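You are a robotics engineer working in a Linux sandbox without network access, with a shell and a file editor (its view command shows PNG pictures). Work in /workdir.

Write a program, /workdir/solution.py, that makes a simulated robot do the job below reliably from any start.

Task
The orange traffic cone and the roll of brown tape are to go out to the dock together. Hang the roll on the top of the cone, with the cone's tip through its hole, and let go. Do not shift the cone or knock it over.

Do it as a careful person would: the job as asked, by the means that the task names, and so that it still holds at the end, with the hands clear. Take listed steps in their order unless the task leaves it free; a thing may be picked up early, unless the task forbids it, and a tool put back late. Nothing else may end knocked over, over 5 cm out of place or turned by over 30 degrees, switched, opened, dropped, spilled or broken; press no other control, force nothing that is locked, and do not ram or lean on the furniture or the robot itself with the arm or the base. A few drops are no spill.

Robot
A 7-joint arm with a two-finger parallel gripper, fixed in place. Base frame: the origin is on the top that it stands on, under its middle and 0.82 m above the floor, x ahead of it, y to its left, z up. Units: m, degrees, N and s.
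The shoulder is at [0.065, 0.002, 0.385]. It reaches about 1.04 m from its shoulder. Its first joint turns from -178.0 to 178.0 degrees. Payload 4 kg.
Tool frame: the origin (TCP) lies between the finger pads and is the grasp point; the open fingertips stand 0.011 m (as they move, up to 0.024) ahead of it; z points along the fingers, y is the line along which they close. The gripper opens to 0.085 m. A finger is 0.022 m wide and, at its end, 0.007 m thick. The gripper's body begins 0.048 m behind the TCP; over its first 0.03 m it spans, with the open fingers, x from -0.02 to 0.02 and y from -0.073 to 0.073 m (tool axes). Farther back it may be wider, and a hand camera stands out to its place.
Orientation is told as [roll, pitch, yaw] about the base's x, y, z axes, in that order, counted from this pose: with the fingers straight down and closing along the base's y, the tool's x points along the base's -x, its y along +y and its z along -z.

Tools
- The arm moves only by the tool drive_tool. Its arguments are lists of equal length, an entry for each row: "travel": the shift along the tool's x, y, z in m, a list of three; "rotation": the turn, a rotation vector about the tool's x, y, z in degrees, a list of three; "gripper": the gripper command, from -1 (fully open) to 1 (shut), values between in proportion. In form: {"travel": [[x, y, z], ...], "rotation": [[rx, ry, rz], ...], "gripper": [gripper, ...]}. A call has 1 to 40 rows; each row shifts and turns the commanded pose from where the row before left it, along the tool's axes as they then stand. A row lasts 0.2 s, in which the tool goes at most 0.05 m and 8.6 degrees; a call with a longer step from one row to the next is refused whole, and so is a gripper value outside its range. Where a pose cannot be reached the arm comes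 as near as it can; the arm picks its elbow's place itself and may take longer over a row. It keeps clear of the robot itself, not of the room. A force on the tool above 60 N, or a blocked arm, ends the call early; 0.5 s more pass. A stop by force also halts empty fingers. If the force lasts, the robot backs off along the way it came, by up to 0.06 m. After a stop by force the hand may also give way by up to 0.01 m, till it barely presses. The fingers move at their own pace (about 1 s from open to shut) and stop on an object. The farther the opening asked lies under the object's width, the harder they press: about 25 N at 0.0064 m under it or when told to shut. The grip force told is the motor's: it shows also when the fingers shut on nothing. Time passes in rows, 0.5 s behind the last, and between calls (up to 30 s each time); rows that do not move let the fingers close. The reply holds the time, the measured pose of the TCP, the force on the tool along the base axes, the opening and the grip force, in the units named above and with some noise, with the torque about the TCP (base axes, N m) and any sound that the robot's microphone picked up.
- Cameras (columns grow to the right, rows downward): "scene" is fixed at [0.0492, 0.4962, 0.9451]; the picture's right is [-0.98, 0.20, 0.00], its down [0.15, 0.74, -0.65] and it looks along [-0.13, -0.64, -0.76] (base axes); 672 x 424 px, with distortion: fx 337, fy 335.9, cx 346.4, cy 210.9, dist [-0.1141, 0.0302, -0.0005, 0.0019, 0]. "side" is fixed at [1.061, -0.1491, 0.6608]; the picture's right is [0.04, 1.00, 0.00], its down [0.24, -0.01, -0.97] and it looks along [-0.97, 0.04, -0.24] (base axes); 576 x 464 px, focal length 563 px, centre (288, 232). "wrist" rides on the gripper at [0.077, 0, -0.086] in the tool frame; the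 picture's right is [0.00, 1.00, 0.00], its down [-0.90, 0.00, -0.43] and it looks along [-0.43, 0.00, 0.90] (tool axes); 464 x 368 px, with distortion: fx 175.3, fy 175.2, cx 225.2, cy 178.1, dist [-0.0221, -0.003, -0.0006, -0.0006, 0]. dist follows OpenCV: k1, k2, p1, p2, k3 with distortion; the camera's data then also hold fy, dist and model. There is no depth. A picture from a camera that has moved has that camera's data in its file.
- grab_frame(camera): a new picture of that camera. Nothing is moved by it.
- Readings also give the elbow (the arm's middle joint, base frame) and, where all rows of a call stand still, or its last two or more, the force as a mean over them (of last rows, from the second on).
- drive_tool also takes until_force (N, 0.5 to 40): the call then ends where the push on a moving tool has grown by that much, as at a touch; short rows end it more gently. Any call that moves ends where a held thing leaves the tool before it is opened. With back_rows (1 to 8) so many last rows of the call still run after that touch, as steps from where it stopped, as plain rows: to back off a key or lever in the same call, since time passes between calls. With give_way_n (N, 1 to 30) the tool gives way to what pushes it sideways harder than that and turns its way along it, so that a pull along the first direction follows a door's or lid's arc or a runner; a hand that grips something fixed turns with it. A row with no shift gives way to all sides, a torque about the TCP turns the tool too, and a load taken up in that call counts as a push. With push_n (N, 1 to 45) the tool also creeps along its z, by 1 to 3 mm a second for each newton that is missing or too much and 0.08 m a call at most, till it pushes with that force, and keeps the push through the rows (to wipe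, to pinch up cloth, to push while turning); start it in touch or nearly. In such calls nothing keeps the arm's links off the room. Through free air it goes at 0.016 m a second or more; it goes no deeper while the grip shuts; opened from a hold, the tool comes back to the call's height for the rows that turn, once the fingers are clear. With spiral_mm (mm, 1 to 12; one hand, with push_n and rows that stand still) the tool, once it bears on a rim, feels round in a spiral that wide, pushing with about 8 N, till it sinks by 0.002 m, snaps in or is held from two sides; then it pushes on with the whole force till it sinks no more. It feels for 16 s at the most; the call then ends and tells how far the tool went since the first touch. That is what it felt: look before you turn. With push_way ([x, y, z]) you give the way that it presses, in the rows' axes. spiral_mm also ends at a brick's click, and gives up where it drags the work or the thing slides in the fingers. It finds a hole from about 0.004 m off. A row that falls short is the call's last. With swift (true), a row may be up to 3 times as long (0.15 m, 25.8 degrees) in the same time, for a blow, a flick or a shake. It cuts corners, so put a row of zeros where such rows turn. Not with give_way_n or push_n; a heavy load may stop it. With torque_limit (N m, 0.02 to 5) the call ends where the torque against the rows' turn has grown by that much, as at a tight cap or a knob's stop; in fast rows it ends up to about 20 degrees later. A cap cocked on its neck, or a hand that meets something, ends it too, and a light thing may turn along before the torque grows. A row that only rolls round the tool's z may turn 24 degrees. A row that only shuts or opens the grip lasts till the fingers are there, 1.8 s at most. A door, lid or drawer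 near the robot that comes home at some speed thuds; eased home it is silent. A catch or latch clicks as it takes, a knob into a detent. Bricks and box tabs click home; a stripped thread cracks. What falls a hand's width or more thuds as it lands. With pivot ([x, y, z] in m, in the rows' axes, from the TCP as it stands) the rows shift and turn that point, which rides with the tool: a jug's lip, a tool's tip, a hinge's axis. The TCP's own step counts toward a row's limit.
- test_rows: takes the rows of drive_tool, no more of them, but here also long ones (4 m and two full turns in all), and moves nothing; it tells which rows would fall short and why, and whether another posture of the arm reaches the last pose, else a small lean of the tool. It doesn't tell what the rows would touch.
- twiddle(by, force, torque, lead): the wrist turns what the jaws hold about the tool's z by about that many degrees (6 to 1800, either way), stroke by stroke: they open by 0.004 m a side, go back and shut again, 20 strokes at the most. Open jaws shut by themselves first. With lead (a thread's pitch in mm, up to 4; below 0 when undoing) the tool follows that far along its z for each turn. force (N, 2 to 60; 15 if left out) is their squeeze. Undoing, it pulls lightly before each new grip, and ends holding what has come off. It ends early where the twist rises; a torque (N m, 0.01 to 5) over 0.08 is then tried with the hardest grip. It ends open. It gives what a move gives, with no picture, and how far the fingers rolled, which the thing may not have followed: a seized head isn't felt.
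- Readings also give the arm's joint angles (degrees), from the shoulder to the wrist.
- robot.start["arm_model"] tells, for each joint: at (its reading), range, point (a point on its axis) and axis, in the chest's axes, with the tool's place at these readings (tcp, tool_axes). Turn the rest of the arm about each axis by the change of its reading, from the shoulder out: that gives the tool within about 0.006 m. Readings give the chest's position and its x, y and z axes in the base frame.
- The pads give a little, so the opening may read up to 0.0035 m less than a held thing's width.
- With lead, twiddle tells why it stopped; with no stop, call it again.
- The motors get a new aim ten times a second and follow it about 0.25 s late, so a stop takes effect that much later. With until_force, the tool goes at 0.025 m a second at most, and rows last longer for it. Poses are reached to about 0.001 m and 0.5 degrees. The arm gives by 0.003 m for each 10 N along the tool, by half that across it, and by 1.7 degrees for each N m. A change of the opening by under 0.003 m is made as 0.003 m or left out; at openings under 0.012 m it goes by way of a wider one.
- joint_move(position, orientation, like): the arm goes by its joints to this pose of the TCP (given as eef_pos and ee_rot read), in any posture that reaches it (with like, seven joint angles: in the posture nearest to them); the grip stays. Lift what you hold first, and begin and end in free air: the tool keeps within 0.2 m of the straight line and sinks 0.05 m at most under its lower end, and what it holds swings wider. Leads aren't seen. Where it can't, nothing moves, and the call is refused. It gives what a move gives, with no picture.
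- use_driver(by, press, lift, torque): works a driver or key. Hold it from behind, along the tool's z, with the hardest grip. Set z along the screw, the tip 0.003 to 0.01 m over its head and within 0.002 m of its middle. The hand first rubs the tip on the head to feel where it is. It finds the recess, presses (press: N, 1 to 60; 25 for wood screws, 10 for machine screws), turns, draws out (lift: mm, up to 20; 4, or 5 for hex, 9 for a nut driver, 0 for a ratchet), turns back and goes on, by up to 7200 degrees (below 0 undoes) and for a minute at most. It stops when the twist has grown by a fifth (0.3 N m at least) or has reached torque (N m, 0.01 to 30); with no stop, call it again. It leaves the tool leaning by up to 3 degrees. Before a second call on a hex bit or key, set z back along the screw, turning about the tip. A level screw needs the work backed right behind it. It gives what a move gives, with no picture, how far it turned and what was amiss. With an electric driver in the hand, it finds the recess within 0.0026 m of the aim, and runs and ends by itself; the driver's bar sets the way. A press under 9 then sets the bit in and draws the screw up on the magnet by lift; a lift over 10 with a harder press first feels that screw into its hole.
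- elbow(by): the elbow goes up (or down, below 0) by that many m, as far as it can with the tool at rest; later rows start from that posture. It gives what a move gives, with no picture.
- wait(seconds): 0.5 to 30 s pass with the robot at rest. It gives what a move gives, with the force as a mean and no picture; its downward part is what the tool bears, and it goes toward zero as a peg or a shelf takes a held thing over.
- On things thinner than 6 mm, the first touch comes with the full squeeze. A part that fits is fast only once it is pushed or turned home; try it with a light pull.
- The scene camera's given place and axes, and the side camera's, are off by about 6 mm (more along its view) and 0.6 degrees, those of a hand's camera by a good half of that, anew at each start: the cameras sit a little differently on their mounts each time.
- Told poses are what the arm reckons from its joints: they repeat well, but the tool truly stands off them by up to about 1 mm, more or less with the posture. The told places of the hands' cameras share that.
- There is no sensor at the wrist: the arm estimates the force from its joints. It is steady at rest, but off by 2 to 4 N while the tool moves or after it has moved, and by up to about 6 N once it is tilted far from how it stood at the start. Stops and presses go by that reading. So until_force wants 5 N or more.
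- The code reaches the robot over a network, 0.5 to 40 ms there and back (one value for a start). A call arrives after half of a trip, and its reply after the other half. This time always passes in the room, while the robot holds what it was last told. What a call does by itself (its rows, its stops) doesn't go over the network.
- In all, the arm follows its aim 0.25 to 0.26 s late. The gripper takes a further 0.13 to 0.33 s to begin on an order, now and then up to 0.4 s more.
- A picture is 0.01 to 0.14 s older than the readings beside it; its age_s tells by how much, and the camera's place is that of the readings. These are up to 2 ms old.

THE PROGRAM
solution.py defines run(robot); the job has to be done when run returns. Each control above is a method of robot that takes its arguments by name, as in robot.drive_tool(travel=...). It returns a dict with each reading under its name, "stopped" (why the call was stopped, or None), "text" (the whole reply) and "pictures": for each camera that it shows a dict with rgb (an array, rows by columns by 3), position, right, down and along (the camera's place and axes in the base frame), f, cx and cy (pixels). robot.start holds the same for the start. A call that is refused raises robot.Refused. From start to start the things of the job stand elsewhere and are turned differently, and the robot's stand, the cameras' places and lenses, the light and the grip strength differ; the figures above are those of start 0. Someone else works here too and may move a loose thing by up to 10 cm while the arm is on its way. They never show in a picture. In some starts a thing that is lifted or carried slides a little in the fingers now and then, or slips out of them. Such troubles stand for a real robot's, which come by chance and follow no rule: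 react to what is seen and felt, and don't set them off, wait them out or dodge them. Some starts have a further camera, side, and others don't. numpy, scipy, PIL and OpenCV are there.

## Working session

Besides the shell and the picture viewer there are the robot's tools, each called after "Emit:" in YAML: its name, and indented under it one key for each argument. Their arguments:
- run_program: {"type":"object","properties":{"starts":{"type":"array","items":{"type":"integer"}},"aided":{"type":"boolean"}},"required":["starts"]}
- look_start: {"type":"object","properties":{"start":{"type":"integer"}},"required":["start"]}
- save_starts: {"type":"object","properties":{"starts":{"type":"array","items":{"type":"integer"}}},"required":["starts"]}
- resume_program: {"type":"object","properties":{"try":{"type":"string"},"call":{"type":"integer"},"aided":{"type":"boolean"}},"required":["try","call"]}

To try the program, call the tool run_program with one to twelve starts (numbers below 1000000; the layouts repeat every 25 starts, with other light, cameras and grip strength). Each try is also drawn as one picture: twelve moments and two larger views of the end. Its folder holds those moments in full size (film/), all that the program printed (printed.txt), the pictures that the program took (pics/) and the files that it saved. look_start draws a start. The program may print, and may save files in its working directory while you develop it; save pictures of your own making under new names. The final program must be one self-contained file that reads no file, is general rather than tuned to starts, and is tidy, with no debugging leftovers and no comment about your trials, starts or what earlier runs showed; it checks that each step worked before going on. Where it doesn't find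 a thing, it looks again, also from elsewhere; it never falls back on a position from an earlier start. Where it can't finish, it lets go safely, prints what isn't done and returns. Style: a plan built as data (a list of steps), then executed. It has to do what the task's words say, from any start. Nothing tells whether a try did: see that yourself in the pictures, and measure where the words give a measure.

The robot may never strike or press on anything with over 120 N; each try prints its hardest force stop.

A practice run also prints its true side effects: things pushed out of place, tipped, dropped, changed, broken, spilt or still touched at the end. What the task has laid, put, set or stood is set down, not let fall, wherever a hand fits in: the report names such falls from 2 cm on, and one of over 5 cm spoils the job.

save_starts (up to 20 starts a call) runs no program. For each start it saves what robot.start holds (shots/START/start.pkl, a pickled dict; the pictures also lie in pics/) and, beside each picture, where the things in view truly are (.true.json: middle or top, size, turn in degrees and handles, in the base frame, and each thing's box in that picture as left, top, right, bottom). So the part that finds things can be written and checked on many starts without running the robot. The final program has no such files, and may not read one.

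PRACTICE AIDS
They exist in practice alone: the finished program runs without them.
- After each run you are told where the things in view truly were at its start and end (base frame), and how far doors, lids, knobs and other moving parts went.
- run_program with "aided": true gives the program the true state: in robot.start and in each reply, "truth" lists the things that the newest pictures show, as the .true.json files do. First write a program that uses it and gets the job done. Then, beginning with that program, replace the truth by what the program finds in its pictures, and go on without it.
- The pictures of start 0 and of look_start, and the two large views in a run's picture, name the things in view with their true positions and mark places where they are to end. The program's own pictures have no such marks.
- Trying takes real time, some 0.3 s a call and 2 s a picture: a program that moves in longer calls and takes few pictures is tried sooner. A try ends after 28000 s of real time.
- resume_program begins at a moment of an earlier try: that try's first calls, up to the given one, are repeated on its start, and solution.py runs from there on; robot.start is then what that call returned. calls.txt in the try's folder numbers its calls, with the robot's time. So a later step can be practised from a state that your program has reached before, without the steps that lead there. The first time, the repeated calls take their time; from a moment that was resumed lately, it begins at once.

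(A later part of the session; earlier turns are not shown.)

```bash
cd /workdir/dev; ls -la; wc -l p1_head.py p2_arm.py p3_see.py p4_job.py hook.py; cat build.sh; cat p1_head.py
```

```text
total 228
drwxr-xr-x 3 agent agent  4096 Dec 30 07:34 .
drwxr-xr-x 7 agent agent  4096 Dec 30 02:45 ..
-rw-r--r-- 1 agent agent   153 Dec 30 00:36 build.sh
-rw-r--r-- 1 agent agent   133 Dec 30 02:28 build_drop.sh
-rw-r--r-- 1 agent agent  1699 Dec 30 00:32 col.py
-rw-r--r-- 1 agent agent   159 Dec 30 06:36 ed.py
-rw-r--r-- 1 agent agent  1526 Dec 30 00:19 geo.py
-rw-r--r-- 1 agent agent   547 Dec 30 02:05 held.py
-rw-r--r-- 1 agent agent  3982 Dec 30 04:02 hook.py
-rw-r--r-- 1 agent agent  1625 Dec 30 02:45 hook_bite.py
-rw-r--r-- 1 agent agent  1789 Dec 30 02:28 hook_drop.py
-rw-r--r-- 1 agent agent   268 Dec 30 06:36 hook_noside.py
-rw-r--r-- 1 agent agent  1678 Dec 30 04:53 hook_slant.py
-rw-r--r-- 1 agent agent  2760 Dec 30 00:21 kin.py
-rw-r--r-- 1 agent agent   232 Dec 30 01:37 ld.py
drwxr-xr-x 2 agent agent  4096 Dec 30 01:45 old
-rw-r--r-- 1 agent agent  5637 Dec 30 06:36 p1_head.py
-rw-r--r-- 1 agent agent 15670 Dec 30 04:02 p2_arm.py
-rw-r--r-- 1 agent agent 18414 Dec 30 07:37 p3_see.py
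-rw-r--r-- 1 agent agent 21966 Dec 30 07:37 p4_job.py
-rw-r--r-- 1 agent agent  1000 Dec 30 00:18 prof.py
-rw-r--r-- 1 agent agent   733 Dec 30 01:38 rl.py
-rw-r--r-- 1 agent agent   594 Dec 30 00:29 sheet.py
-rw-r--r-- 1 agent agent   689 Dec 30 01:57 show.py
-rw-r--r-- 1 agent agent   666 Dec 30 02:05 t1.py
-rw-r--r-- 1 agent agent  1755 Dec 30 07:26 t10.py
-rw-r--r-- 1 agent agent  2663 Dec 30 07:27 t11.py
-rw-r--r-- 1 agent agent   684 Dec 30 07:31 t12.py
-rw-r--r-- 1 agent agent  1908 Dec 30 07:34 t13.py
-rw-r--r-- 1 agent agent   938 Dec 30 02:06 t2.py
-rw-r--r-- 1 agent agent  1018 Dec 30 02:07 t3.py
-rw-r--r-- 1 agent agent   996 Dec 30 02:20 t4.py
-rw-r--r-- 1 agent agent  1481 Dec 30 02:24 t5.py
-rw-r--r-- 1 agent agent  1173 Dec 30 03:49 t6.py
-rw-r--r-- 1 agent agent   652 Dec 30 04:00 t7.py
-rw-r--r-- 1 agent agent   830 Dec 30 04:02 t8.py
-rw-r--r-- 1 agent agent   763 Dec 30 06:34 t9.py
-rw-r--r-- 1 agent agent   643 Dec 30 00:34 t_coarse.py
-rw-r--r-- 1 agent agent  1290 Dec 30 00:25 t_plan.py
-rw-r--r-- 1 agent agent   817 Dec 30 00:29 util.py
-rw-r--r-- 1 agent agent  2823 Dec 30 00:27 x1.py
-rw-r--r-- 1 agent agent  1117 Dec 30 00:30 x2.py
-rw-r--r-- 1 agent agent   674 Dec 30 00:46 x3.py
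-rw-r--r-- 1 agent agent   920 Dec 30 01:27 x4.py
  141 p1_head.py
  295 p2_arm.py
  341 p3_see.py
  447 p4_job.py
   62 hook.py
 1286 total
cd /workdir/dev; cat p1_head.py p2_arm.py p3_see.py p4_job.py hook.py > ../solution.py; python3 -c "import ast;ast.parse(open('../solution.py').read())"
"""Hang the roll of tape on the traffic cone.

The roll is wider than the jaws, so it is pinched by its wall, with the hand
slanted along the wall. On the cone it leans a little toward the hand, which
leaves room for the inner finger until the roll is nearly seated.
"""
from collections import Counter, namedtuple

import cv2
import numpy as np
from scipy import ndimage, sparse
from scipy.optimize import least_squares
from scipy.sparse.csgraph import dijkstra
from scipy.spatial import KDTree
from scipy.spatial.transform import Rotation

UP = np.array([0.0, 0.0, 1.0])
FINGERS_DOWN = np.diag([-1.0, 1.0, -1.0])

# The two things of the job (m).
ROLL_OUTER, ROLL_INNER, ROLL_HEIGHT = 0.0555, 0.0378, 0.048
CORE_RADIUS = 0.040           # middle of the pale card core
ROLL_WALL = ROLL_OUTER - ROLL_INNER
CONE_HEIGHT, CONE_TIP_RADIUS, CONE_TAPER = 0.46, 0.0297, 0.1065
TIP_ROUNDING = 0.009
CONE_FOOT_RADIUS, CONE_FOOT_HEIGHT = 0.17, 0.035
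SEAT_HEIGHT = 0.429           # middle of the roll when it hangs on the cone
GOODS_HEIGHT = 0.40           # other goods may stand this tall wherever the bench has not been seen

# The robot's own stand, arm and hand (m).
PLATE_LOW, PLATE_HIGH = np.array([-0.09, -0.125, 0.07]), np.array([0.12, 0.22, 0.10])
MAST, MAST_RADIUS = np.array([-0.055, 0.17]), 0.028
MAST_HEAD, MAST_HEAD_RADIUS = np.array([-0.03, 0.17, 0.85]), 0.07
FULL_OPENING, FINGER_REACH, FINGER_HALF_WIDTH = 0.085, 0.0235, 0.011
UPPER_ARM_BALLS, UPPER_ARM_RADIUS = np.linspace(0, 1, 8)[1:], 0.06
FOREARM_BALLS = np.array([  # share of its length, offset along the elbow's axis, radius
    [0.18, 0.030, 0.042], [0.33, 0.022, 0.042], [0.48, 0.005, 0.042], [0.64, 0, 0.042],
    [0.80, 0, 0.046], [1.0, 0, 0.056]])
HAND_BALLS = np.array([  # x, y, z in the tool frame, radius
    [0, 0, -0.26, 0.050], [0, 0, -0.21, 0.045], [0, 0, -0.16, 0.045], [0, 0, -0.11, 0.045],
    [0.08, 0, -0.095, 0.028], [-0.045, 0, -0.095, 0.025],
    [0.06, 0.025, -0.155, 0.028], [0.06, -0.025, -0.155, 0.028],
    [0, 0.04, -0.07, 0.027], [0, -0.04, -0.07, 0.027],
    [0, 0.032, -0.03, 0.022], [0, -0.032, -0.03, 0.022],
    [0, 0.022, 0.008, 0.015], [0, -0.022, 0.008, 0.015]])

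# How the job is done.
SLANTS = (12, 20, 30, 42)     # degrees from the vertical along the wall: the less, the surer the hold
BITE = 0.019                  # how far the fingers reach down the wall
LEAN = 6.0                    # degrees, the cone's half angle
CONE_MARGIN = 0.02            # for the error in the cone's measured place
APPROACH_OPENING = 0.048
MAX_DROOP = 9.0               # degrees that the lifted roll may have turned in the fingers
HOVER = 0.10
PANS = ((0.07, 0.0), (0.0, -0.07))
OFF_CENTRE = 0.0036           # of the leaning roll's middle, toward the hand
VIEW_HEIGHT, VIEW_BACK = 0.55, 0.135
ABOVE_HEIGHT, ENTERED_HEIGHT = 0.502, 0.47
FINGER_DIP = 0.012            # how far the inner finger fits down beside the tip


class Setback(Exception):
    """A step did not work out; the plan goes on at the step named by `resume`."""

    def __init__(self, reason, resume=None):
        super().__init__(reason)
        self.resume = resume


# ---------------------------------------------------------------- geometry

def unit(v):
    return v / np.linalg.norm(v, axis=-1, keepdims=True)


def turn(axis, degrees):
    return Rotation.from_rotvec(np.asarray(axis, float) * degrees, degrees=True).as_matrix()


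def heading(degrees):
    return np.array([np.cos(np.radians(degrees)), np.sin(np.radians(degrees)), 0.0])


def angle_between(a, b):
    return np.degrees(np.arccos(np.clip(np.sum(a * b, axis=-1), -1, 1)))


def cross_axes(axis):
    """Two unit vectors square to the axis (or to each of several axes) and to each other."""
    first = unit(np.cross(axis, [0.31, 0.47, 0.11]))
    return first, np.cross(axis, first)


def spokes(axis, count):
    first, second = cross_axes(axis)
    angles = np.linspace(0, 2 * np.pi, count, endpoint=False)[:, None]
    return first[..., None, :] * np.cos(angles) + second[..., None, :] * np.sin(angles)


def tilted_axes(spacing):
    """Directions all over the upper half sphere, about that many degrees apart."""
    axes = []
    for tilt in np.radians(np.linspace(0, 90, round(90 / spacing) + 1)):
        count = max(round(360 / spacing * np.sin(tilt)), 1)
        axes += list(np.cos(tilt) * UP + np.sin(tilt) * spokes(UP, count))
    return np.array(axes)


def lattice(*lines):
    return np.stack(np.meshgrid(*lines, indexing="ij"), -1)


def around(reach, step):
    return np.arange(-round(reach / step), round(reach / step) + 1) * step


def half_height(axis):
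    """How high the roll's middle is when it rests with its axis that way."""
    return ROLL_HEIGHT / 2 * abs(axis[2]) + ROLL_OUTER * np.hypot(axis[0], axis[1])


def cone_radius(z):
    return CONE_TIP_RADIUS + CONE_TAPER * (CONE_HEIGHT - z)


def tool_pose(reading):
    rotation = Rotation.from_euler("xyz", reading["ee_rot"], degrees=True).as_matrix()
    return np.array(reading["eef_pos"], float), rotation @ FINGERS_DOWN


def wall_grasp(centre, axis, outward, side, slant):
    """Tool pose that pinches the roll's wall where `outward` points, from the end `axis`."""
    y = side * outward
    along = np.cross(axis, y)
    s, c = np.sin(np.radians(slant)), np.cos(np.radians(slant))
    rotation = np.column_stack([c * along + s * axis, y, s * along - c * axis])
    height = ROLL_HEIGHT / 2 - BITE + FINGER_REACH * c + FINGER_HALF_WIDTH * s
    shift = BITE * s / c / 2 - FINGER_REACH * s
    radius = ROLL_INNER + ROLL_WALL / 2 - 0.001
    return centre + radius * outward + height * axis + shift * along, rotation
```

```bash
cd /workdir/dev; cat p2_arm.py
```

```text
# ---------------------------------------------------------------- the arm and its room

class Arm:
    """Kinematics for many postures (rows of joint angles in radians) at once."""

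    def __init__(self, start):
        model = start["arm_model"]
        chest = np.array(start["chest axes"], float).T
        self.home = np.radians(model["at"])
        self.low, self.high = np.radians(model["range"]).T
        self.points = np.array(model["point"]) @ chest.T + start["chest position"]
        self.axes = unit(np.array(model["axis"]) @ chest.T)
        self.skews = [np.cross(np.eye(3), axis) for axis in self.axes]
        self.tcp, self.rotation = tool_pose(start)

    def forward(self, q):
        """TCP, tool axes, joint points and joint axes."""
        q = np.atleast_2d(q)
        rotation, shift = np.tile(np.eye(3), (len(q), 1, 1)), np.zeros((len(q), 3))
        points, axes = [], []
        for point, axis, skew, change in zip(self.points, self.axes, self.skews, (q - self.home).T):
            points.append(rotation @ point + shift)
            axes.append(rotation @ axis)
            change = change[:, None, None]
            rotation = rotation @ (np.eye(3) + np.sin(change) * skew + (1 - np.cos(change)) * (skew @ skew))
            shift = points[-1] - rotation @ point
        return rotation @ self.tcp + shift, rotation @ self.rotation, np.stack(points, 1), np.stack(axes, 1)

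    def inverse(self, position, rotation, seeds, rounds=30):
        """Postures near the seeds for the given poses, and which of them reach."""
        q = np.atleast_2d(seeds).copy()
        for _ in range(rounds):
            tcp, tool, points, axes = self.forward(q)
            twist = Rotation.from_matrix(rotation @ tool.transpose(0, 2, 1)).as_rotvec()
            error = np.hstack([position - tcp, 0.3 * twist])
            jacobian = np.concatenate([np.cross(axes, tcp[:, None] - points), 0.3 * axes], 2)
            gram = jacobian.transpose(0, 2, 1) @ jacobian + 1e-4 * np.eye(6)
            step = (jacobian @ np.linalg.solve(gram, error[..., None]))[..., 0]
            step *= np.minimum(1, 0.4 / (np.abs(step).max(1, keepdims=True) + 1e-12))
            q = np.clip(q + step, self.low + 0.03, self.high - 0.03)
        return q, np.linalg.norm(error, axis=1) < 5e-4

    def seeds(self, positions, rng):
        """Random elbow-up postures that face the given places."""
        q = np.radians(rng.uniform([-60, -10, -80, 25, -70, 30, -170], [60, 70, 80, 130, 70, 110, 170],
                                   (len(positions), 7)))
        offsets = positions - self.points[0]
        q[:, 0] += np.arctan2(offsets[:, 1], offsets[:, 0])
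        return np.clip(q, self.low + 0.1, self.high - 0.1)

    def slack(self, q):
        """Degrees left to the nearest joint limit, or to a straight elbow."""
        to_limit = np.degrees(np.minimum(q - self.low, self.high - q).min(-1))
        return np.minimum(to_limit, np.degrees(q[..., 3]) / 2 - 6)

    def balls(self, q):
        """Centres and radii of balls that cover the upper arm, the forearm and the hand; and the tool's pose."""
        tcp, tool, points, axes = self.forward(q)
        shoulder, elbow, wrist = points[:, [1]], points[:, [3]], points[:, [5]]
        upper = shoulder + UPPER_ARM_BALLS[:, None] * (elbow - shoulder)
        fore = elbow + FOREARM_BALLS[:, [0]] * (wrist - elbow) + FOREARM_BALLS[:, [1]] * axes[:, [3]]
        hand = tcp[:, None] + HAND_BALLS[:, :3] @ tool.transpose(0, 2, 1)
        radii = np.r_[np.full(len(UPPER_ARM_BALLS), UPPER_ARM_RADIUS), FOREARM_BALLS[:, 2], HAND_BALLS[:, 3]]
        return np.concatenate([upper, fore, hand], 1), radii, tcp, tool


class Room:
    """What the arm has to keep clear of: its stand, the cone and the goods on the bench."""

    CELL = 0.02

    def __init__(self, arm):
        self.arm = arm
        self.cone = None    # its place on the bench
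        self.load = None    # centre and axis of the held roll, in the tool frame
        self.lane = None    # from where the held roll lay to the cone: a line with the bench under it
        self.stand_margin, self.cone_margin = 0.0, CONE_MARGIN
        self.voxels = lattice(around(1.2, self.CELL), around(1.2, self.CELL), np.arange(29) * self.CELL)
        from_base = np.linalg.norm(self.voxels[:, :, 0, :2] - arm.points[0, :2], axis=-1)
        self.heights = self.unseen = np.where(from_base < 0.16, 0.0, GOODS_HEIGHT)
        self.gaps = self.gaps_over(self.heights)

    def gaps_over(self, heights):
        return self.CELL * ndimage.distance_transform_edt(self.voxels[..., 2] > heights[..., None] + 1e-6)

    def distrust(self):
        """After a touch: keeps farther from the cone, and lets the next survey map the goods anew."""
        self.cone_margin += 0.01
        self.heights = self.unseen

    def take_in(self, relief):
        """Goods stand on the bench, so none is taller than the lowest line of sight over it."""
        lowest = np.where(relief.in_sight(self.voxels), self.voxels[..., 2], GOODS_HEIGHT).min(-1)
        self.heights = np.minimum(self.heights, lowest)
        self.gaps = self.gaps_over(self.heights)

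    def to_lane(self, p):
        """Level shifts from points to the lane."""
        start, end = self.lane
        along = (end - start) * [1, 1, 0]
        share = np.clip((p - start) @ along / (along @ along + 1e-6), 0, 1)
        return (start + share[..., None] * along - p) * [1, 1, 0]

    def gap_to_goods(self, p):
        index = np.moveaxis((p - self.voxels[0, 0, 0]) / self.CELL, -1, 0)
        return np.minimum(ndimage.map_coordinates(self.gaps, index, order=1, mode="nearest"), p[..., 2])

    def gap_to_stand(self, p):
        plate = np.linalg.norm(np.maximum(np.maximum(PLATE_LOW - p, p - PLATE_HIGH), 0), axis=-1)
        mast = np.hypot(np.linalg.norm(p[..., :2] - MAST, axis=-1), np.maximum(p[..., 2] - MAST_HEAD[2], 0))
        head = np.linalg.norm(p - MAST_HEAD, axis=-1) - MAST_HEAD_RADIUS
        return np.minimum(plate, np.minimum(mast - MAST_RADIUS, head) - self.stand_margin)

    def gap_to_column(self, p):
        shoulder = self.arm.points[1]
        across = np.linalg.norm(p[..., :2] - self.arm.points[0, :2], axis=-1)
        return np.hypot(across, np.maximum(p[..., 2] - shoulder[2], 0)) - 0.065

    def gap_to_cone(self, p):
        if self.cone is None:
            from_base = np.linalg.norm(p[..., :2] - self.arm.points[0, :2], axis=-1)
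            return np.hypot(np.maximum(0.17 - from_base, 0), np.maximum(p[..., 2] - CONE_HEIGHT, 0))
        across, z = np.linalg.norm(p[..., :2] - self.cone[:2], axis=-1), p[..., 2]
        body = np.hypot(np.maximum(across - cone_radius(np.minimum(z, CONE_HEIGHT)), 0),
                        np.maximum(z - CONE_HEIGHT, 0))
        foot = np.hypot(np.maximum(across - CONE_FOOT_RADIUS, 0), np.maximum(z - CONE_FOOT_HEIGHT, 0))
        return np.minimum(body - self.cone_margin, foot)

    def clearance(self, q, at_cone=False, at_bench=False):
        """Least gap (m) in each posture; the fingers and the load may be let near their work."""
        centres, radii, tcp, tool = self.arm.balls(q)
        if self.load is not None and not (at_cone or at_bench):
            centres = np.concatenate([centres, (tcp + tool @ self.load[0])[:, None]], 1)
            radii = np.r_[radii, ROLL_OUTER + 0.005]
        elbow, hand = len(UPPER_ARM_BALLS) - 1, -len(HAND_BALLS) - 2
        fingers = -6 if at_cone else -4 if at_bench else None
        checks = [(self.gap_to_stand, slice(None)), (self.gap_to_column, slice(hand, None)),
                  (self.gap_to_goods, slice(elbow, fingers)), (self.gap_to_cone, slice(fingers if at_cone else None))]
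        return np.min([(gap(centres[:, part]) - radii[part]).min(1) for gap, part in checks], axis=0)


class Planner:
    """Chooses postures and joint paths that keep the arm clear."""

    def __init__(self, arm, room):
        self.arm, self.room = arm, room
        self.rng = np.random.default_rng(0)

    def choose(self, ways, now, costs=0.0, tries=16, **allowed):
        """The best of several straight tool moves, each a list of places and one orientation.

        Returns its index and the posture to begin it in, or None.
        """
        index = np.repeat(np.arange(len(ways)), tries)
        places = np.array([way[0] for way in ways])[index]
        rotations = np.array([way[1] for way in ways])[index]
        first, fine = self.arm.inverse(places[:, 0], rotations, self.arm.seeds(places[:, 0], self.rng))
        index, places, rotations, first = index[fine], places[fine], rotations[fine], first[fine]
        if not len(index):
            return None
        q, gap, slack = first, self.room.clearance(first, **allowed), self.arm.slack(first)
        for k in range(1, places.shape[1]):
            q, fine = self.arm.inverse(places[:, k], rotations, q, rounds=6)
            gap = np.minimum(gap, np.where(fine, self.room.clearance(q, **allowed), -1))
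            slack = np.minimum(slack, self.arm.slack(q))
        cost = (np.broadcast_to(costs, len(ways))[index] + 100 * np.maximum(0.06 - gap, 0)
                + 0.2 * np.maximum(15 - slack, 0) + 0.15 * np.linalg.norm(first - now, axis=1))
        cost[(gap < 0.005) | (slack < 2.5)] = np.inf
        best = np.argmin(cost)
        self.last = (gap[best], slack[best], cost[best])  # DEV
        return (index[best], first[best]) if np.isfinite(cost[best]) else None

    def leg_costs(self, a, b, ends):
        """Cost of straight joint moves from postures a to postures b; infinite where not clear.

        Next to the ends of the whole path the gap may be as small as it is there.
        """
        q = np.linspace(a, b, 24, axis=1).reshape(-1, 7)
        gap = self.room.clearance(q)
        needed = self.room.clearance(ends) - 0.006 + 0.1 * np.linalg.norm(q[:, None] - ends, axis=-1)
        blocked = (gap < np.minimum(needed.min(1), 0.03)).reshape(len(a), -1).any(1)
        tcp, tool, _, _ = self.arm.forward(q)
        dear = 1 + 150 * np.maximum(0.08 - gap, 0)
        if self.room.load is not None:
            centre, axis = self.room.load
            dear += np.maximum(angle_between(tool @ axis, UP) - 15, 0) / 6
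            dear += 40 * np.maximum(np.linalg.norm(self.room.to_lane(tcp + tool @ centre), axis=1) - 0.03, 0)
        steps = np.linalg.norm(np.diff(tcp.reshape(len(a), -1, 3), axis=1), axis=-1)
        steps += np.linalg.norm(b - a, axis=1, keepdims=True) / 150
        return np.where(blocked, np.inf, 0.1 + (steps * dear.reshape(len(a), -1)[:, 1:]).sum(1))

    def cheapest(self, nodes, pairs):
        """The cheapest route from the first posture to the last along the paired ones, or None."""
        i, j = np.array(sorted({(min(pair), max(pair)) for pair in pairs if pair[0] != pair[1]})).T
        last = len(nodes) - 1
        graph = sparse.csr_matrix((self.leg_costs(nodes[i], nodes[j], nodes[[0, last]]), (i, j)), (last + 1, last + 1))
        costs, following = dijkstra(graph, directed=False, indices=last, return_predecessors=True)
        if not np.isfinite(costs[0]):
            return None
        route = [0]
        while route[-1] != last:
            route.append(following[route[-1]])
        return nodes[route]

    def level_over_lane(self, q):
        """Postures near the given ones that hold the roll level and over the lane."""
        centre, axis = self.room.load
        tcp, tool, _, _ = self.arm.forward(q)
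        level = Rotation.from_rotvec(np.cross(tool @ axis, UP)).as_matrix() @ tool
        return self.arm.inverse(tcp + self.room.to_lane(tcp + level @ centre), level, q, rounds=6)[0]

    def path(self, start, goal):
        """Postures that lead from start to goal through a random roadmap, or None."""
        if self.room.load is None and self.room.clearance(np.linspace(start, goal, 40)).min() > 0.06:
            return [goal]
        for spread, count in ((0.4, 300), (0.7, 600), (1.0, 1200)):
            share = np.clip(self.rng.uniform(-0.2, 1.2, (5000, 1)), 0, 1)
            nodes = start + share * (goal - start) + self.rng.normal(0, spread, (5000, 7)) * self.rng.random((5000, 1))
            nodes = np.clip(nodes, self.arm.low + 0.06, self.arm.high - 0.06)
            if self.room.load is not None:
                nodes[::2] = self.level_over_lane(nodes[::2])
            nodes = np.r_[[start], nodes[(self.room.clearance(nodes) > 0.03) & (nodes[:, 3] > 0.2)][:count], [goal]]
            near = KDTree(nodes).query(nodes, min(7, len(nodes)))[1]
            route = self.cheapest(nodes, [(i, j) for i, row in enumerate(near) for j in (0, len(nodes) - 1, *row)])
            if route is not None:
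                return self.shortened(self.shortened(route))[1:]
        return None

    def shortened(self, route):
        nodes = np.r_[np.linspace(route[:-1], route[1:], 3, endpoint=False, axis=1).reshape(-1, 7), route[-1:]]
        shorter = self.cheapest(nodes, [(i, j) for i in range(len(nodes)) for j in range(i)])
        return route if shorter is None else shorter


class Hand:
    """Moves the tool and remembers the newest readings."""

    def __init__(self, robot, arm, planner):
        self.robot, self.arm, self.planner = robot, arm, planner
        self.reading = robot.start
        self.command = -1.0

    @property
    def pose(self):
        return tool_pose(self.reading)

    @property
    def joints(self):
        return np.radians(self.reading["joint angles"])

    @property
    def opening(self):
        return self.reading["grip_width"]

    @property
    def leant(self):
        """Whether one of the arm's links touched something in the last move."""
        return "leant on" in self.reading["text"]

    def set_opening(self, opening):
        self.command = float(np.clip(1 - 2 * opening / FULL_OPENING, -1, 1))
        still = [[0.0, 0.0, 0.0]] * 3
        self.reading = self.robot.drive_tool(travel=still, rotation=still, gripper=[self.command] * 3)

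    def glide(self, position, rotation=None, step=0.02, **options):
        """A straight move of the TCP; returns why it was stopped, or None."""
        here, tool = self.pose
        twist = Rotation.from_matrix(tool.T @ (tool if rotation is None else rotation)).as_rotvec(degrees=True)
        shift = position - here
        rows = int(np.clip(np.ceil(max(np.linalg.norm(shift) / step, np.linalg.norm(twist) / 4)), 1, 40))
        travel = [((tool @ turn(twist, k / rows)).T @ shift / rows).tolist() for k in range(rows)]
        self.reading = self.robot.drive_tool(travel=travel, rotation=[(twist / rows).tolist()] * rows,
                                             gripper=[self.command] * rows, **options)
        return self.reading["stopped"]

    def legs(self, goal, fineness):
        """Splits a clear joint path to the goal into short moves."""
        route = self.planner.path(self.joints, goal)
        if route is None:
            raise Setback("no clear way for the arm")
        q = self.joints
        for target in route:
            tcp = self.arm.forward(np.linspace(q, target, 10))[0]
            length = np.linalg.norm(np.diff(tcp, axis=0), axis=1).sum()
            count = int(np.ceil(fineness * max(length / 0.25, np.degrees(np.abs(target - q)).max() / 60, 0.1)))
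            yield from np.linspace(q, target, count + 1)[1:]
            q = target

    def swing(self, q):
        tcp, tool, _, _ = self.arm.forward(q)
        angles = Rotation.from_matrix(tool[0] @ FINGERS_DOWN).as_euler("xyz", degrees=True)
        self.reading = self.robot.joint_move(position=tcp[0].tolist(), orientation=angles.tolist(),
                                             like=np.degrees(q).tolist())
```

```bash
cd /workdir/dev; cat p3_see.py
```

```text
# ---------------------------------------------------------------- seeing

def ramp(value, low, high):
    return np.clip((value - low) / (high - low), 0, 1)


def white_balanced(rgb):
    """Scales the channels so that the greyish pixels become grey."""
    rgb = rgb.astype(np.float32)
    pixels = rgb[::3, ::3].reshape(-1, 3)
    pixels = pixels[(pixels.sum(1) > 90) & (pixels.max(1) < 245)]
    gains = np.ones(3, np.float32)
    for tolerance in (0.12, 0.07, 0.05):
        shares = pixels * gains / (pixels * gains).sum(1, keepdims=True)
        greyish = shares[np.ptp(shares, axis=1) < tolerance]
        if len(greyish) > 100:
            gains *= 1 / 3 / np.median(greyish, axis=0)
    return rgb * gains


class Picture:
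    """A camera's picture with its geometry and colour maps."""

    def __init__(self, data, shift=0.0):
        self.position = np.array(data["position"], float) + shift
        self.axes = np.array([data["right"], data["down"], data["along"]], float)
        self.focal = np.array([data["f"], data.get("fy", data["f"])], float)
        self.centre = np.array([data["cx"], data["cy"]], float)
        self.dist = np.array(data.get("dist", np.zeros(5)), float)
        rgb = white_balanced(data["rgb"])
        self.grey = rgb.mean(-1)
        self.redness = rgb[..., 0] - rgb[..., 2]
        r, g, b = cv2.split(cv2.GaussianBlur(rgb, (0, 0), 1.0))
        warmth, hue = (r - b) / (r + g + b + 15), (g - b) / np.maximum(r - b, 1)
        self.warm = ramp(warmth, 0.04, 0.10)
        self.brown = self.warm * ramp(hue, 0.26, 0.34) * ramp(hue, 0.64, 0.53)
        self.orange = ramp(warmth, 0.06, 0.16) * ramp(hue, 0.10, 0.22) * ramp(hue, 0.48, 0.39)
        self.near_brown = ndimage.maximum_filter(self.brown, 81)
        self.hidden = np.zeros(self.grey.shape, np.float32)

    def project(self, points):
        local = (points - self.position) @ self.axes.T
        x, y = np.moveaxis(np.clip(local[..., :2] / np.maximum(local[..., 2:], 1e-3), -2, 2), -1, 0)
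        k1, k2, p1, p2, k3 = self.dist
        rr = np.minimum(x * x + y * y, 3.5)
        scale = 1 + rr * (k1 + rr * (k2 + rr * k3))
        bent = [x * scale + 2 * p1 * x * y + p2 * (rr + 2 * x * x), y * scale + p1 * (rr + 2 * y * y) + 2 * p2 * x * y]
        return np.where(local[..., 2:] > 1e-3, np.stack(bent, -1) * self.focal + self.centre, -1e3)

    def read(self, image, points, outside=0.0):
        """The image's values where the points appear."""
        u, v = np.moveaxis(self.project(points), -1, 0)
        return ndimage.map_coordinates(image, [v, u], order=1, cval=outside)

    def hide_fingers(self, tcp, tool, opening):
        """Marks the pixels that the hand's own fingers cover."""
        tip, face = np.interp(opening, [0.02, 0.05, FULL_OPENING], [0.025, 0.022, 0.013]), opening / 2 - 0.002
        sections = [(0.013, face, face + 0.013, tip), (0.013, face, face + 0.018, tip - 0.037),
                    (0.018, face - 0.004, face + 0.036, tip - 0.05), (0.024, -0.002, 0.075, -0.075)]
        for side in (1, -1):
            for pair in zip(sections, sections[1:]):
                corners = [[sx * x, side * y, z] for x, y0, y1, z in pair for sx in (1, -1) for y in (y0, y1)]
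                pixels = self.project(tcp + np.array(corners) @ tool.T).astype(np.int32)
                cv2.fillConvexPoly(self.hidden, cv2.convexHull(pixels), 1.0)
        self.hidden = cv2.dilate(self.hidden, np.ones((7, 7)))


class Relief:
    """The height at which each of a camera's lines of sight ends, from pictures taken a little apart.

    Lines of sight are told by where they meet the plane of the bench.
    """

    STEP = 0.004

    def __init__(self, pictures):
        self.eye = pictures[0].position
        self.bench = lattice(around(0.92, self.STEP), around(0.92, self.STEP), [0.0])[:, :, 0] + self.eye * [1, 1, 0]
        first, *others = [self.laid_flat(picture) for picture in pictures]
        levels = self.eye[2] * (1 - 1 / np.arange(0.36, 3.6, 0.04))
        likeness = np.array([self.likeness(first, others, pictures[1:], level) for level in levels])
        best, peak = likeness.argmax(0), likeness.max(0)
        rival = np.where(np.abs(np.arange(len(levels))[:, None, None] - best) > 4, likeness, 0).max(0)
        steady = ndimage.maximum_filter(best, 3) - ndimage.minimum_filter(best, 3) <= 2
        patches, _ = ndimage.label((peak > 0.4) & (rival < peak - 0.12) & steady & (first[..., 1] > 0.5))
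        matched = (patches > 0) & (np.bincount(patches.ravel())[patches] > 80)
        heights = np.where(matched, np.maximum(levels[best], 0), np.inf)
        bridged = ndimage.grey_opening(heights, 33)
        self.heights = np.where(matched | (first[..., 1] < 0.5), heights, bridged)

    def laid_flat(self, picture):
        """The picture's fine texture, and where it is valid, on the plane of the bench."""
        texture = cv2.GaussianBlur(np.log(picture.grey + 20), (0, 0), 0.9)
        texture -= cv2.GaussianBlur(texture, (0, 0), 2.5)
        texture /= np.sqrt(cv2.GaussianBlur(texture ** 2, (0, 0), 3) + 0.004 ** 2)
        return np.dstack([picture.read(texture, self.bench), picture.read(1 - picture.hidden, self.bench)])

    def likeness(self, first, others, pictures, level):
        """How well the flat pictures agree if what they show lies at this level."""
        corner, agreement, power = self.bench[0, 0], 0.0, 0.0
        for other, picture in zip(others, pictures):
            near, far = 1 - level / self.eye[2], 1 / (1 - level / picture.position[2])
            shift = picture.position + (self.eye + (corner - self.eye) * near - picture.position) * far - corner
            moved = cv2.warpAffine(other, np.c_[np.eye(2) * near * far, shift[1::-1] / self.STEP], first.shape[:2],
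                                   flags=cv2.INTER_LINEAR | cv2.WARP_INVERSE_MAP)
            valid = first[..., 1] * moved[..., 1]
            agreement += 2 * valid * first[..., 0] * moved[..., 0]
            power += valid * (first[..., 0] ** 2 + moved[..., 0] ** 2)
        return cv2.GaussianBlur(agreement, (0, 0), 6) / (cv2.GaussianBlur(power, (0, 0), 6) + 0.4)

    def in_sight(self, points):
        """Which points the camera saw through."""
        stretch = self.eye[2] / np.maximum(self.eye[2] - points[..., 2:], 1e-3)
        index = (self.eye + (points - self.eye) * stretch - self.bench[0, 0])[..., :2] / self.STEP
        ends = ndimage.map_coordinates(ndimage.maximum_filter(self.heights, 7), np.moveaxis(index, -1, 0),
                                       order=0, cval=np.inf)
        return points[..., 2] > ends - 0.012

    def centres(self, half_height):
        """For the lines of sight: where the middle of a thing of that height would be."""
        tops, bench = self.heights[::2, ::2], self.bench[::2, ::2]
        raised = (tops > 2 * half_height + 0.03) & (tops < GOODS_HEIGHT)
        heights = np.where(raised, tops - half_height, half_height)
        return bench + (self.eye - bench) * heights[..., None] / self.eye[2]


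def roll_scores(picture, centres, axis=UP):
    """For each centre: the share of a roll's outline that is brown inside and plain outside."""
    scores = np.zeros(len(centres))
    likely = picture.read(picture.near_brown, centres) > 0.5
    rays = centres[likely] - picture.position
    pixel = np.linalg.norm(rays, axis=1)[:, None, None] / picture.focal[0]
    outward = spokes(unit(rays), 20)
    along = (outward @ axis)[..., None]
    rim = (centres[likely, None] + ROLL_OUTER * unit(outward - along * axis)
           + ROLL_HEIGHT / 2 * np.clip(8 * along, -1, 1) * axis)
    inside = picture.read(picture.brown, rim - (0.006 + 1.2 * pixel) * outward)
    outside = picture.read(picture.warm, rim + 0.008 * outward, outside=1.0)
    scores[likely] = (inside * (1 - outside)).mean(1)
    return scores


def cone_scores(picture, feet):
    """For each place on the bench: how well orange and white bands and plain flanks match."""
    scores = np.zeros(len(feet))
    likely = np.max([picture.read(picture.orange, feet + z * UP) for z in (0.12, 0.42)], axis=0) > 0.3
    feet = feet[likely]
    toward = unit((picture.position - feet) * [1, 1, 0])
    across = np.cross(UP, toward)

    def band(heights, angles, extra=0.0):
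        values = [picture.read(picture.orange, feet + z * UP + (cone_radius(z) + extra)
                               * (np.cos(a) * toward + np.sin(a) * across))
                  for z in heights for a in np.radians(angles)]
        return np.mean(values, axis=0)

    front, flanks = (-55, 0, 55), (-90, 90)
    orange = np.mean([band(heights, front) for heights in ((0.07, 0.16), (0.26, 0.285), (0.36, 0.40, 0.445))], axis=0)
    white = band((0.195, 0.235, 0.31, 0.33), front)
    beside = band((0.10, 0.16, 0.27, 0.37, 0.44), flanks, extra=0.015)
    scores[likely] = np.maximum(orange - white - beside, 0)
    return scores


def bench_places(height):
    return lattice(around(1.1, 0.007), around(1.1, 0.007), [height])[:, :, 0]


def best_places(score, pictures, grid, *arguments):
    """The places of the grid that match best over all pictures, as (score, place), the best first."""
    total = 0.0
    for picture in pictures:
        scores = score(picture, grid.reshape(-1, 3), *arguments).reshape(grid.shape[:2]) ** 2
        total = total + 0.5 * scores + 0.5 * ndimage.maximum_filter(scores, 5)
    total = ndimage.gaussian_filter(total, 0.7) * (np.linalg.norm(grid, axis=-1) < 1.1)
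    peaks = (total == ndimage.maximum_filter(total, 15)) & (total > 0)
    return sorted(zip(np.sqrt(total[peaks]), grid[peaks]), key=lambda peak: -peak[0])[:4]


def strongest(response, offsets, span):
    """For each profile: the offset of the response's peak within the span, and its height."""
    within = np.abs(offsets) <= span
    peak = np.argmax(response[:, within], axis=1)
    height = response[:, within].max(1)
    return offsets[within][peak], np.where((peak > 0) & (peak < within.sum() - 1), height, 0)


def image_normals(picture, points, tangents):
    along = unit(picture.project(points + 1e-3 * tangents) - picture.project(points) + 1e-9)
    return along[:, ::-1] * [1, -1]


def fit_roll(picture, centre, axis, tilt_doubt):
    """Fits the roll to its pale core and its outline.

    Returns its centre, its axis and the share of the visible core and outline that was found in place.
    """
    step, count = 0.0002, 90
    offsets = np.arange(-80, 81) * step
    axis = expected = axis * np.sign(axis @ (picture.position - centre))
    for span in (0.007, 0.004, 0.002, 0.002):
        outward = spokes(axis, count)
        sight = picture.position - centre
        wall_seen = outward @ sight > ROLL_OUTER + 0.25 * np.linalg.norm(sight)  # when grazed, it only glints
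        core = CORE_RADIUS * outward + ROLL_HEIGHT / 2 * axis
        rim = ROLL_OUTER * outward + np.where(wall_seen, -1, 1)[:, None] * ROLL_HEIGHT / 2 * axis

        def profiles(image, ring):
            values = picture.read(image, centre + ring[:, None] + offsets[:, None] * outward[:, None])
            return ndimage.median_filter(values, (3, 1), mode="wrap")

        grey = ndimage.gaussian_filter1d(np.log(profiles(picture.grey, core) + 10), 5, axis=1)
        rises = grey - np.array([np.roll(grey, 20, 1), np.roll(grey, -20, 1)])
        ridge = np.minimum(rises.mean(0), 2 * rises.min(0))
        ridge *= profiles(picture.warm, core + 0.006 * outward)
        core_shift, core_strength = strongest(ridge, offsets, span)
        fall = -ndimage.gaussian_filter1d(profiles(picture.redness, rim), 5, axis=1, order=1)
        rim_shift, rim_strength = strongest(fall * profiles(picture.warm, rim - 0.004 * outward), offsets, span)

        model, both = np.r_[core, rim], np.r_[outward, outward]
        found = centre + model + np.r_[core_shift, rim_shift][:, None] * both
        usable = np.r_[core_strength > 0.08, rim_strength > max(0.3, 0.4 * np.percentile(rim_strength, 70))]
        visible = picture.read(picture.hidden, found, outside=1.0) < 0.5
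        usable &= visible
        if usable[:count].mean() < 0.2:
            return centre, axis, 0.0
        weights = np.r_[np.ones(count), np.where(wall_seen, 0.4, 0.8)]
        pixels, normals = picture.project(found), image_normals(picture, found, np.cross(axis, both))
        pivots = np.array(cross_axes(axis))

        def misses(change):
            moved = centre + change[:3] + Rotation.from_rotvec(change[3:] @ pivots).apply(model)
            return np.sum((picture.project(moved) - pixels) * normals, axis=1)

        def residuals(change):
            miss = misses(change)[usable]
            tilt = Rotation.from_rotvec(change[3:] @ pivots).apply(axis) - expected
            return np.r_[weights[usable] * miss / (0.25 + miss ** 2) ** 0.25, tilt / np.radians(tilt_doubt)]

        change = least_squares(residuals, np.zeros(5), x_scale=[1e-3] * 3 + [0.02] * 2).x
        in_place = (usable & (np.abs(misses(change)) < 0.9)).reshape(2, count).sum(1)
        share = np.sqrt(np.prod(in_place / np.maximum(visible.reshape(2, count).sum(1), count / 2)))
        centre, axis = centre + change[:3], Rotation.from_rotvec(change[3:] @ pivots).apply(axis)
    return centre, axis, share


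def core_scores(picture, centres, axis):
    """For each centre: the share of a roll's near face that is brown round a paler core."""
    scores = np.zeros(len(centres))
    faces = centres + ROLL_HEIGHT / 2 * axis * np.sign(axis @ (picture.position - centres.mean(0)))
    likely = picture.read(picture.near_brown, faces) > 0.5
    core, tape = (faces[likely, None] + radius * spokes(axis, 20) for radius in (CORE_RADIUS, CORE_RADIUS + 0.006))
    paler = ramp(picture.read(picture.grey, core) / (picture.read(picture.grey, tape) + 10), 1.0, 1.3)
    scores[likely] = (paler * picture.read(picture.brown, tape)).mean(1)
    return scores


def locate_roll(picture, centre, axis, reach):
    """The roll's centre and axis within reach of the given centre, or None; first tries the given axis."""
    frame = np.array([*cross_axes(axis), axis])
    sight = unit(picture.position - centre)
    any_axis = [other for other in tilted_axes(18) if abs(other @ sight) > 0.3]
    best = fit_roll(picture, centre, axis, tilt_doubt=4.0)
    for axes, step, depths, doubt in (([axis], 0.003, around(0.012, 0.004), 4.0),
                                      (any_axis, 0.005, around(0.036, 0.012), 15.0)):
        centres = centre + lattice(around(reach, step), around(reach, step), depths).reshape(-1, 3) @ frame
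        outline, core = (np.array([score(picture, centres, other) for other in axes])
                         for score in (roll_scores, core_scores))
        fits = [fit_roll(picture, centres[scores[k].argmax()], axes[k], doubt)
                for scores in (outline + core, core) for k in np.argsort(-scores.max(1))[:4]]
        best = max([best] + fits, key=lambda fit: fit[2])
        locate_roll.last = best[2], len(axes)  # DEV
        if best[2] > 0.7:
            break
    return best[:2] if best[2] > 0.48 else None


def cone_outline(picture, place, lowest):
    """Points along the outline of the cone above a height, as the picture's camera sees it."""
    bend = np.radians(np.linspace(0, 90, 10))
    heights = np.r_[lowest, CONE_HEIGHT - TIP_ROUNDING * (1 - np.sin(bend))]
    radii = np.r_[cone_radius(lowest), cone_radius(heights[1]) - TIP_ROUNDING * (1 - np.cos(bend))]
    surface = (radii[:, None, None] * spokes(UP, 120) + heights[:, None, None] * UP).reshape(-1, 3) + place
    local = (surface - picture.position) @ picture.axes.T
    flat = local[:, :2] / np.maximum(local[:, 2:], 1e-3)
    ring = cv2.convexHull((1e3 * flat).astype(np.float32), returnPoints=False)[:, 0]
    ring = np.r_[ring, ring[0]]
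    run = np.r_[0, np.cumsum(np.linalg.norm(np.diff(flat[ring], axis=0), axis=1))]
    marks = np.linspace(0, run[-1], 140, endpoint=False)
    points = np.stack([np.interp(marks, run, column) for column in surface[ring].T], 1)
    tangents = unit(np.roll(points, -1, 0) - np.roll(points, 1, 0))
    outward = unit(np.cross(tangents, points - picture.position))
    outward *= np.sign(np.sum(outward * (points - place - (lowest + 0.03) * UP), axis=1))[:, None]
    upper = points[:, 2] > lowest + 0.005
    return points[upper], tangents[upper], outward[upper]


def behind_roll(picture, points, roll):
    """Which points the roll covers in the picture."""
    centre, axis = roll
    rays = points - picture.position
    radii = []
    for face in (centre + ROLL_HEIGHT / 2 * axis, centre - ROLL_HEIGHT / 2 * axis):
        share = np.minimum((face - picture.position) @ axis / (rays @ axis), 1)
        offset = picture.position + share[:, None] * rays - face
        radii.append(np.linalg.norm(np.cross(offset, axis), axis=1))
    return (np.max(radii, axis=0) > ROLL_INNER - 0.001) & (np.min(radii, axis=0) < ROLL_OUTER + 0.002)


def fit_cone(picture, place, spans, roll=None):
    """Fits the cone's place to the outline of its top; returns it and the outline points that agree."""
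    step = 0.0002
    offsets = np.arange(-110, 111) * step
    for span in spans:
        points, tangents, outward = cone_outline(picture, place, 0.355)
        across = points[:, None] + offsets[:, None] * outward[:, None]
        fall = -ndimage.gaussian_filter1d(picture.read(picture.redness, across), 5, axis=1, order=1)
        fall *= picture.read(picture.orange, across - 0.003 * outward[:, None])
        shift, strength = strongest(fall, offsets, span)
        found = points + shift[:, None] * outward
        usable = (strength > max(0.8, 0.3 * strength.max()))
        usable &= picture.read(picture.hidden, found, outside=1.0) < 0.5
        if roll is not None:
            usable &= ~behind_roll(picture, found, roll)
        if usable.sum() < 10:
            return place, 0
        points, outward, shift = points[usable], outward[usable], shift[usable]

        def misses(change):
            return (outward[:, :2] @ change[:2] + change[2]) - 1e3 * shift

        def residuals(change):
            miss = misses(change)
            return np.r_[miss / (0.25 + miss ** 2) ** 0.25, change[:2] / 10, change[2] / 0.25]

        change = least_squares(residuals, np.zeros(3)).x
        place = place + 1e-3 * np.r_[change[:2], 0]
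    fit_cone.last = change[2], np.median(np.abs(misses(change)))  # DEV
    return place, int(np.sum(np.abs(misses(change)) < 1.0))
```

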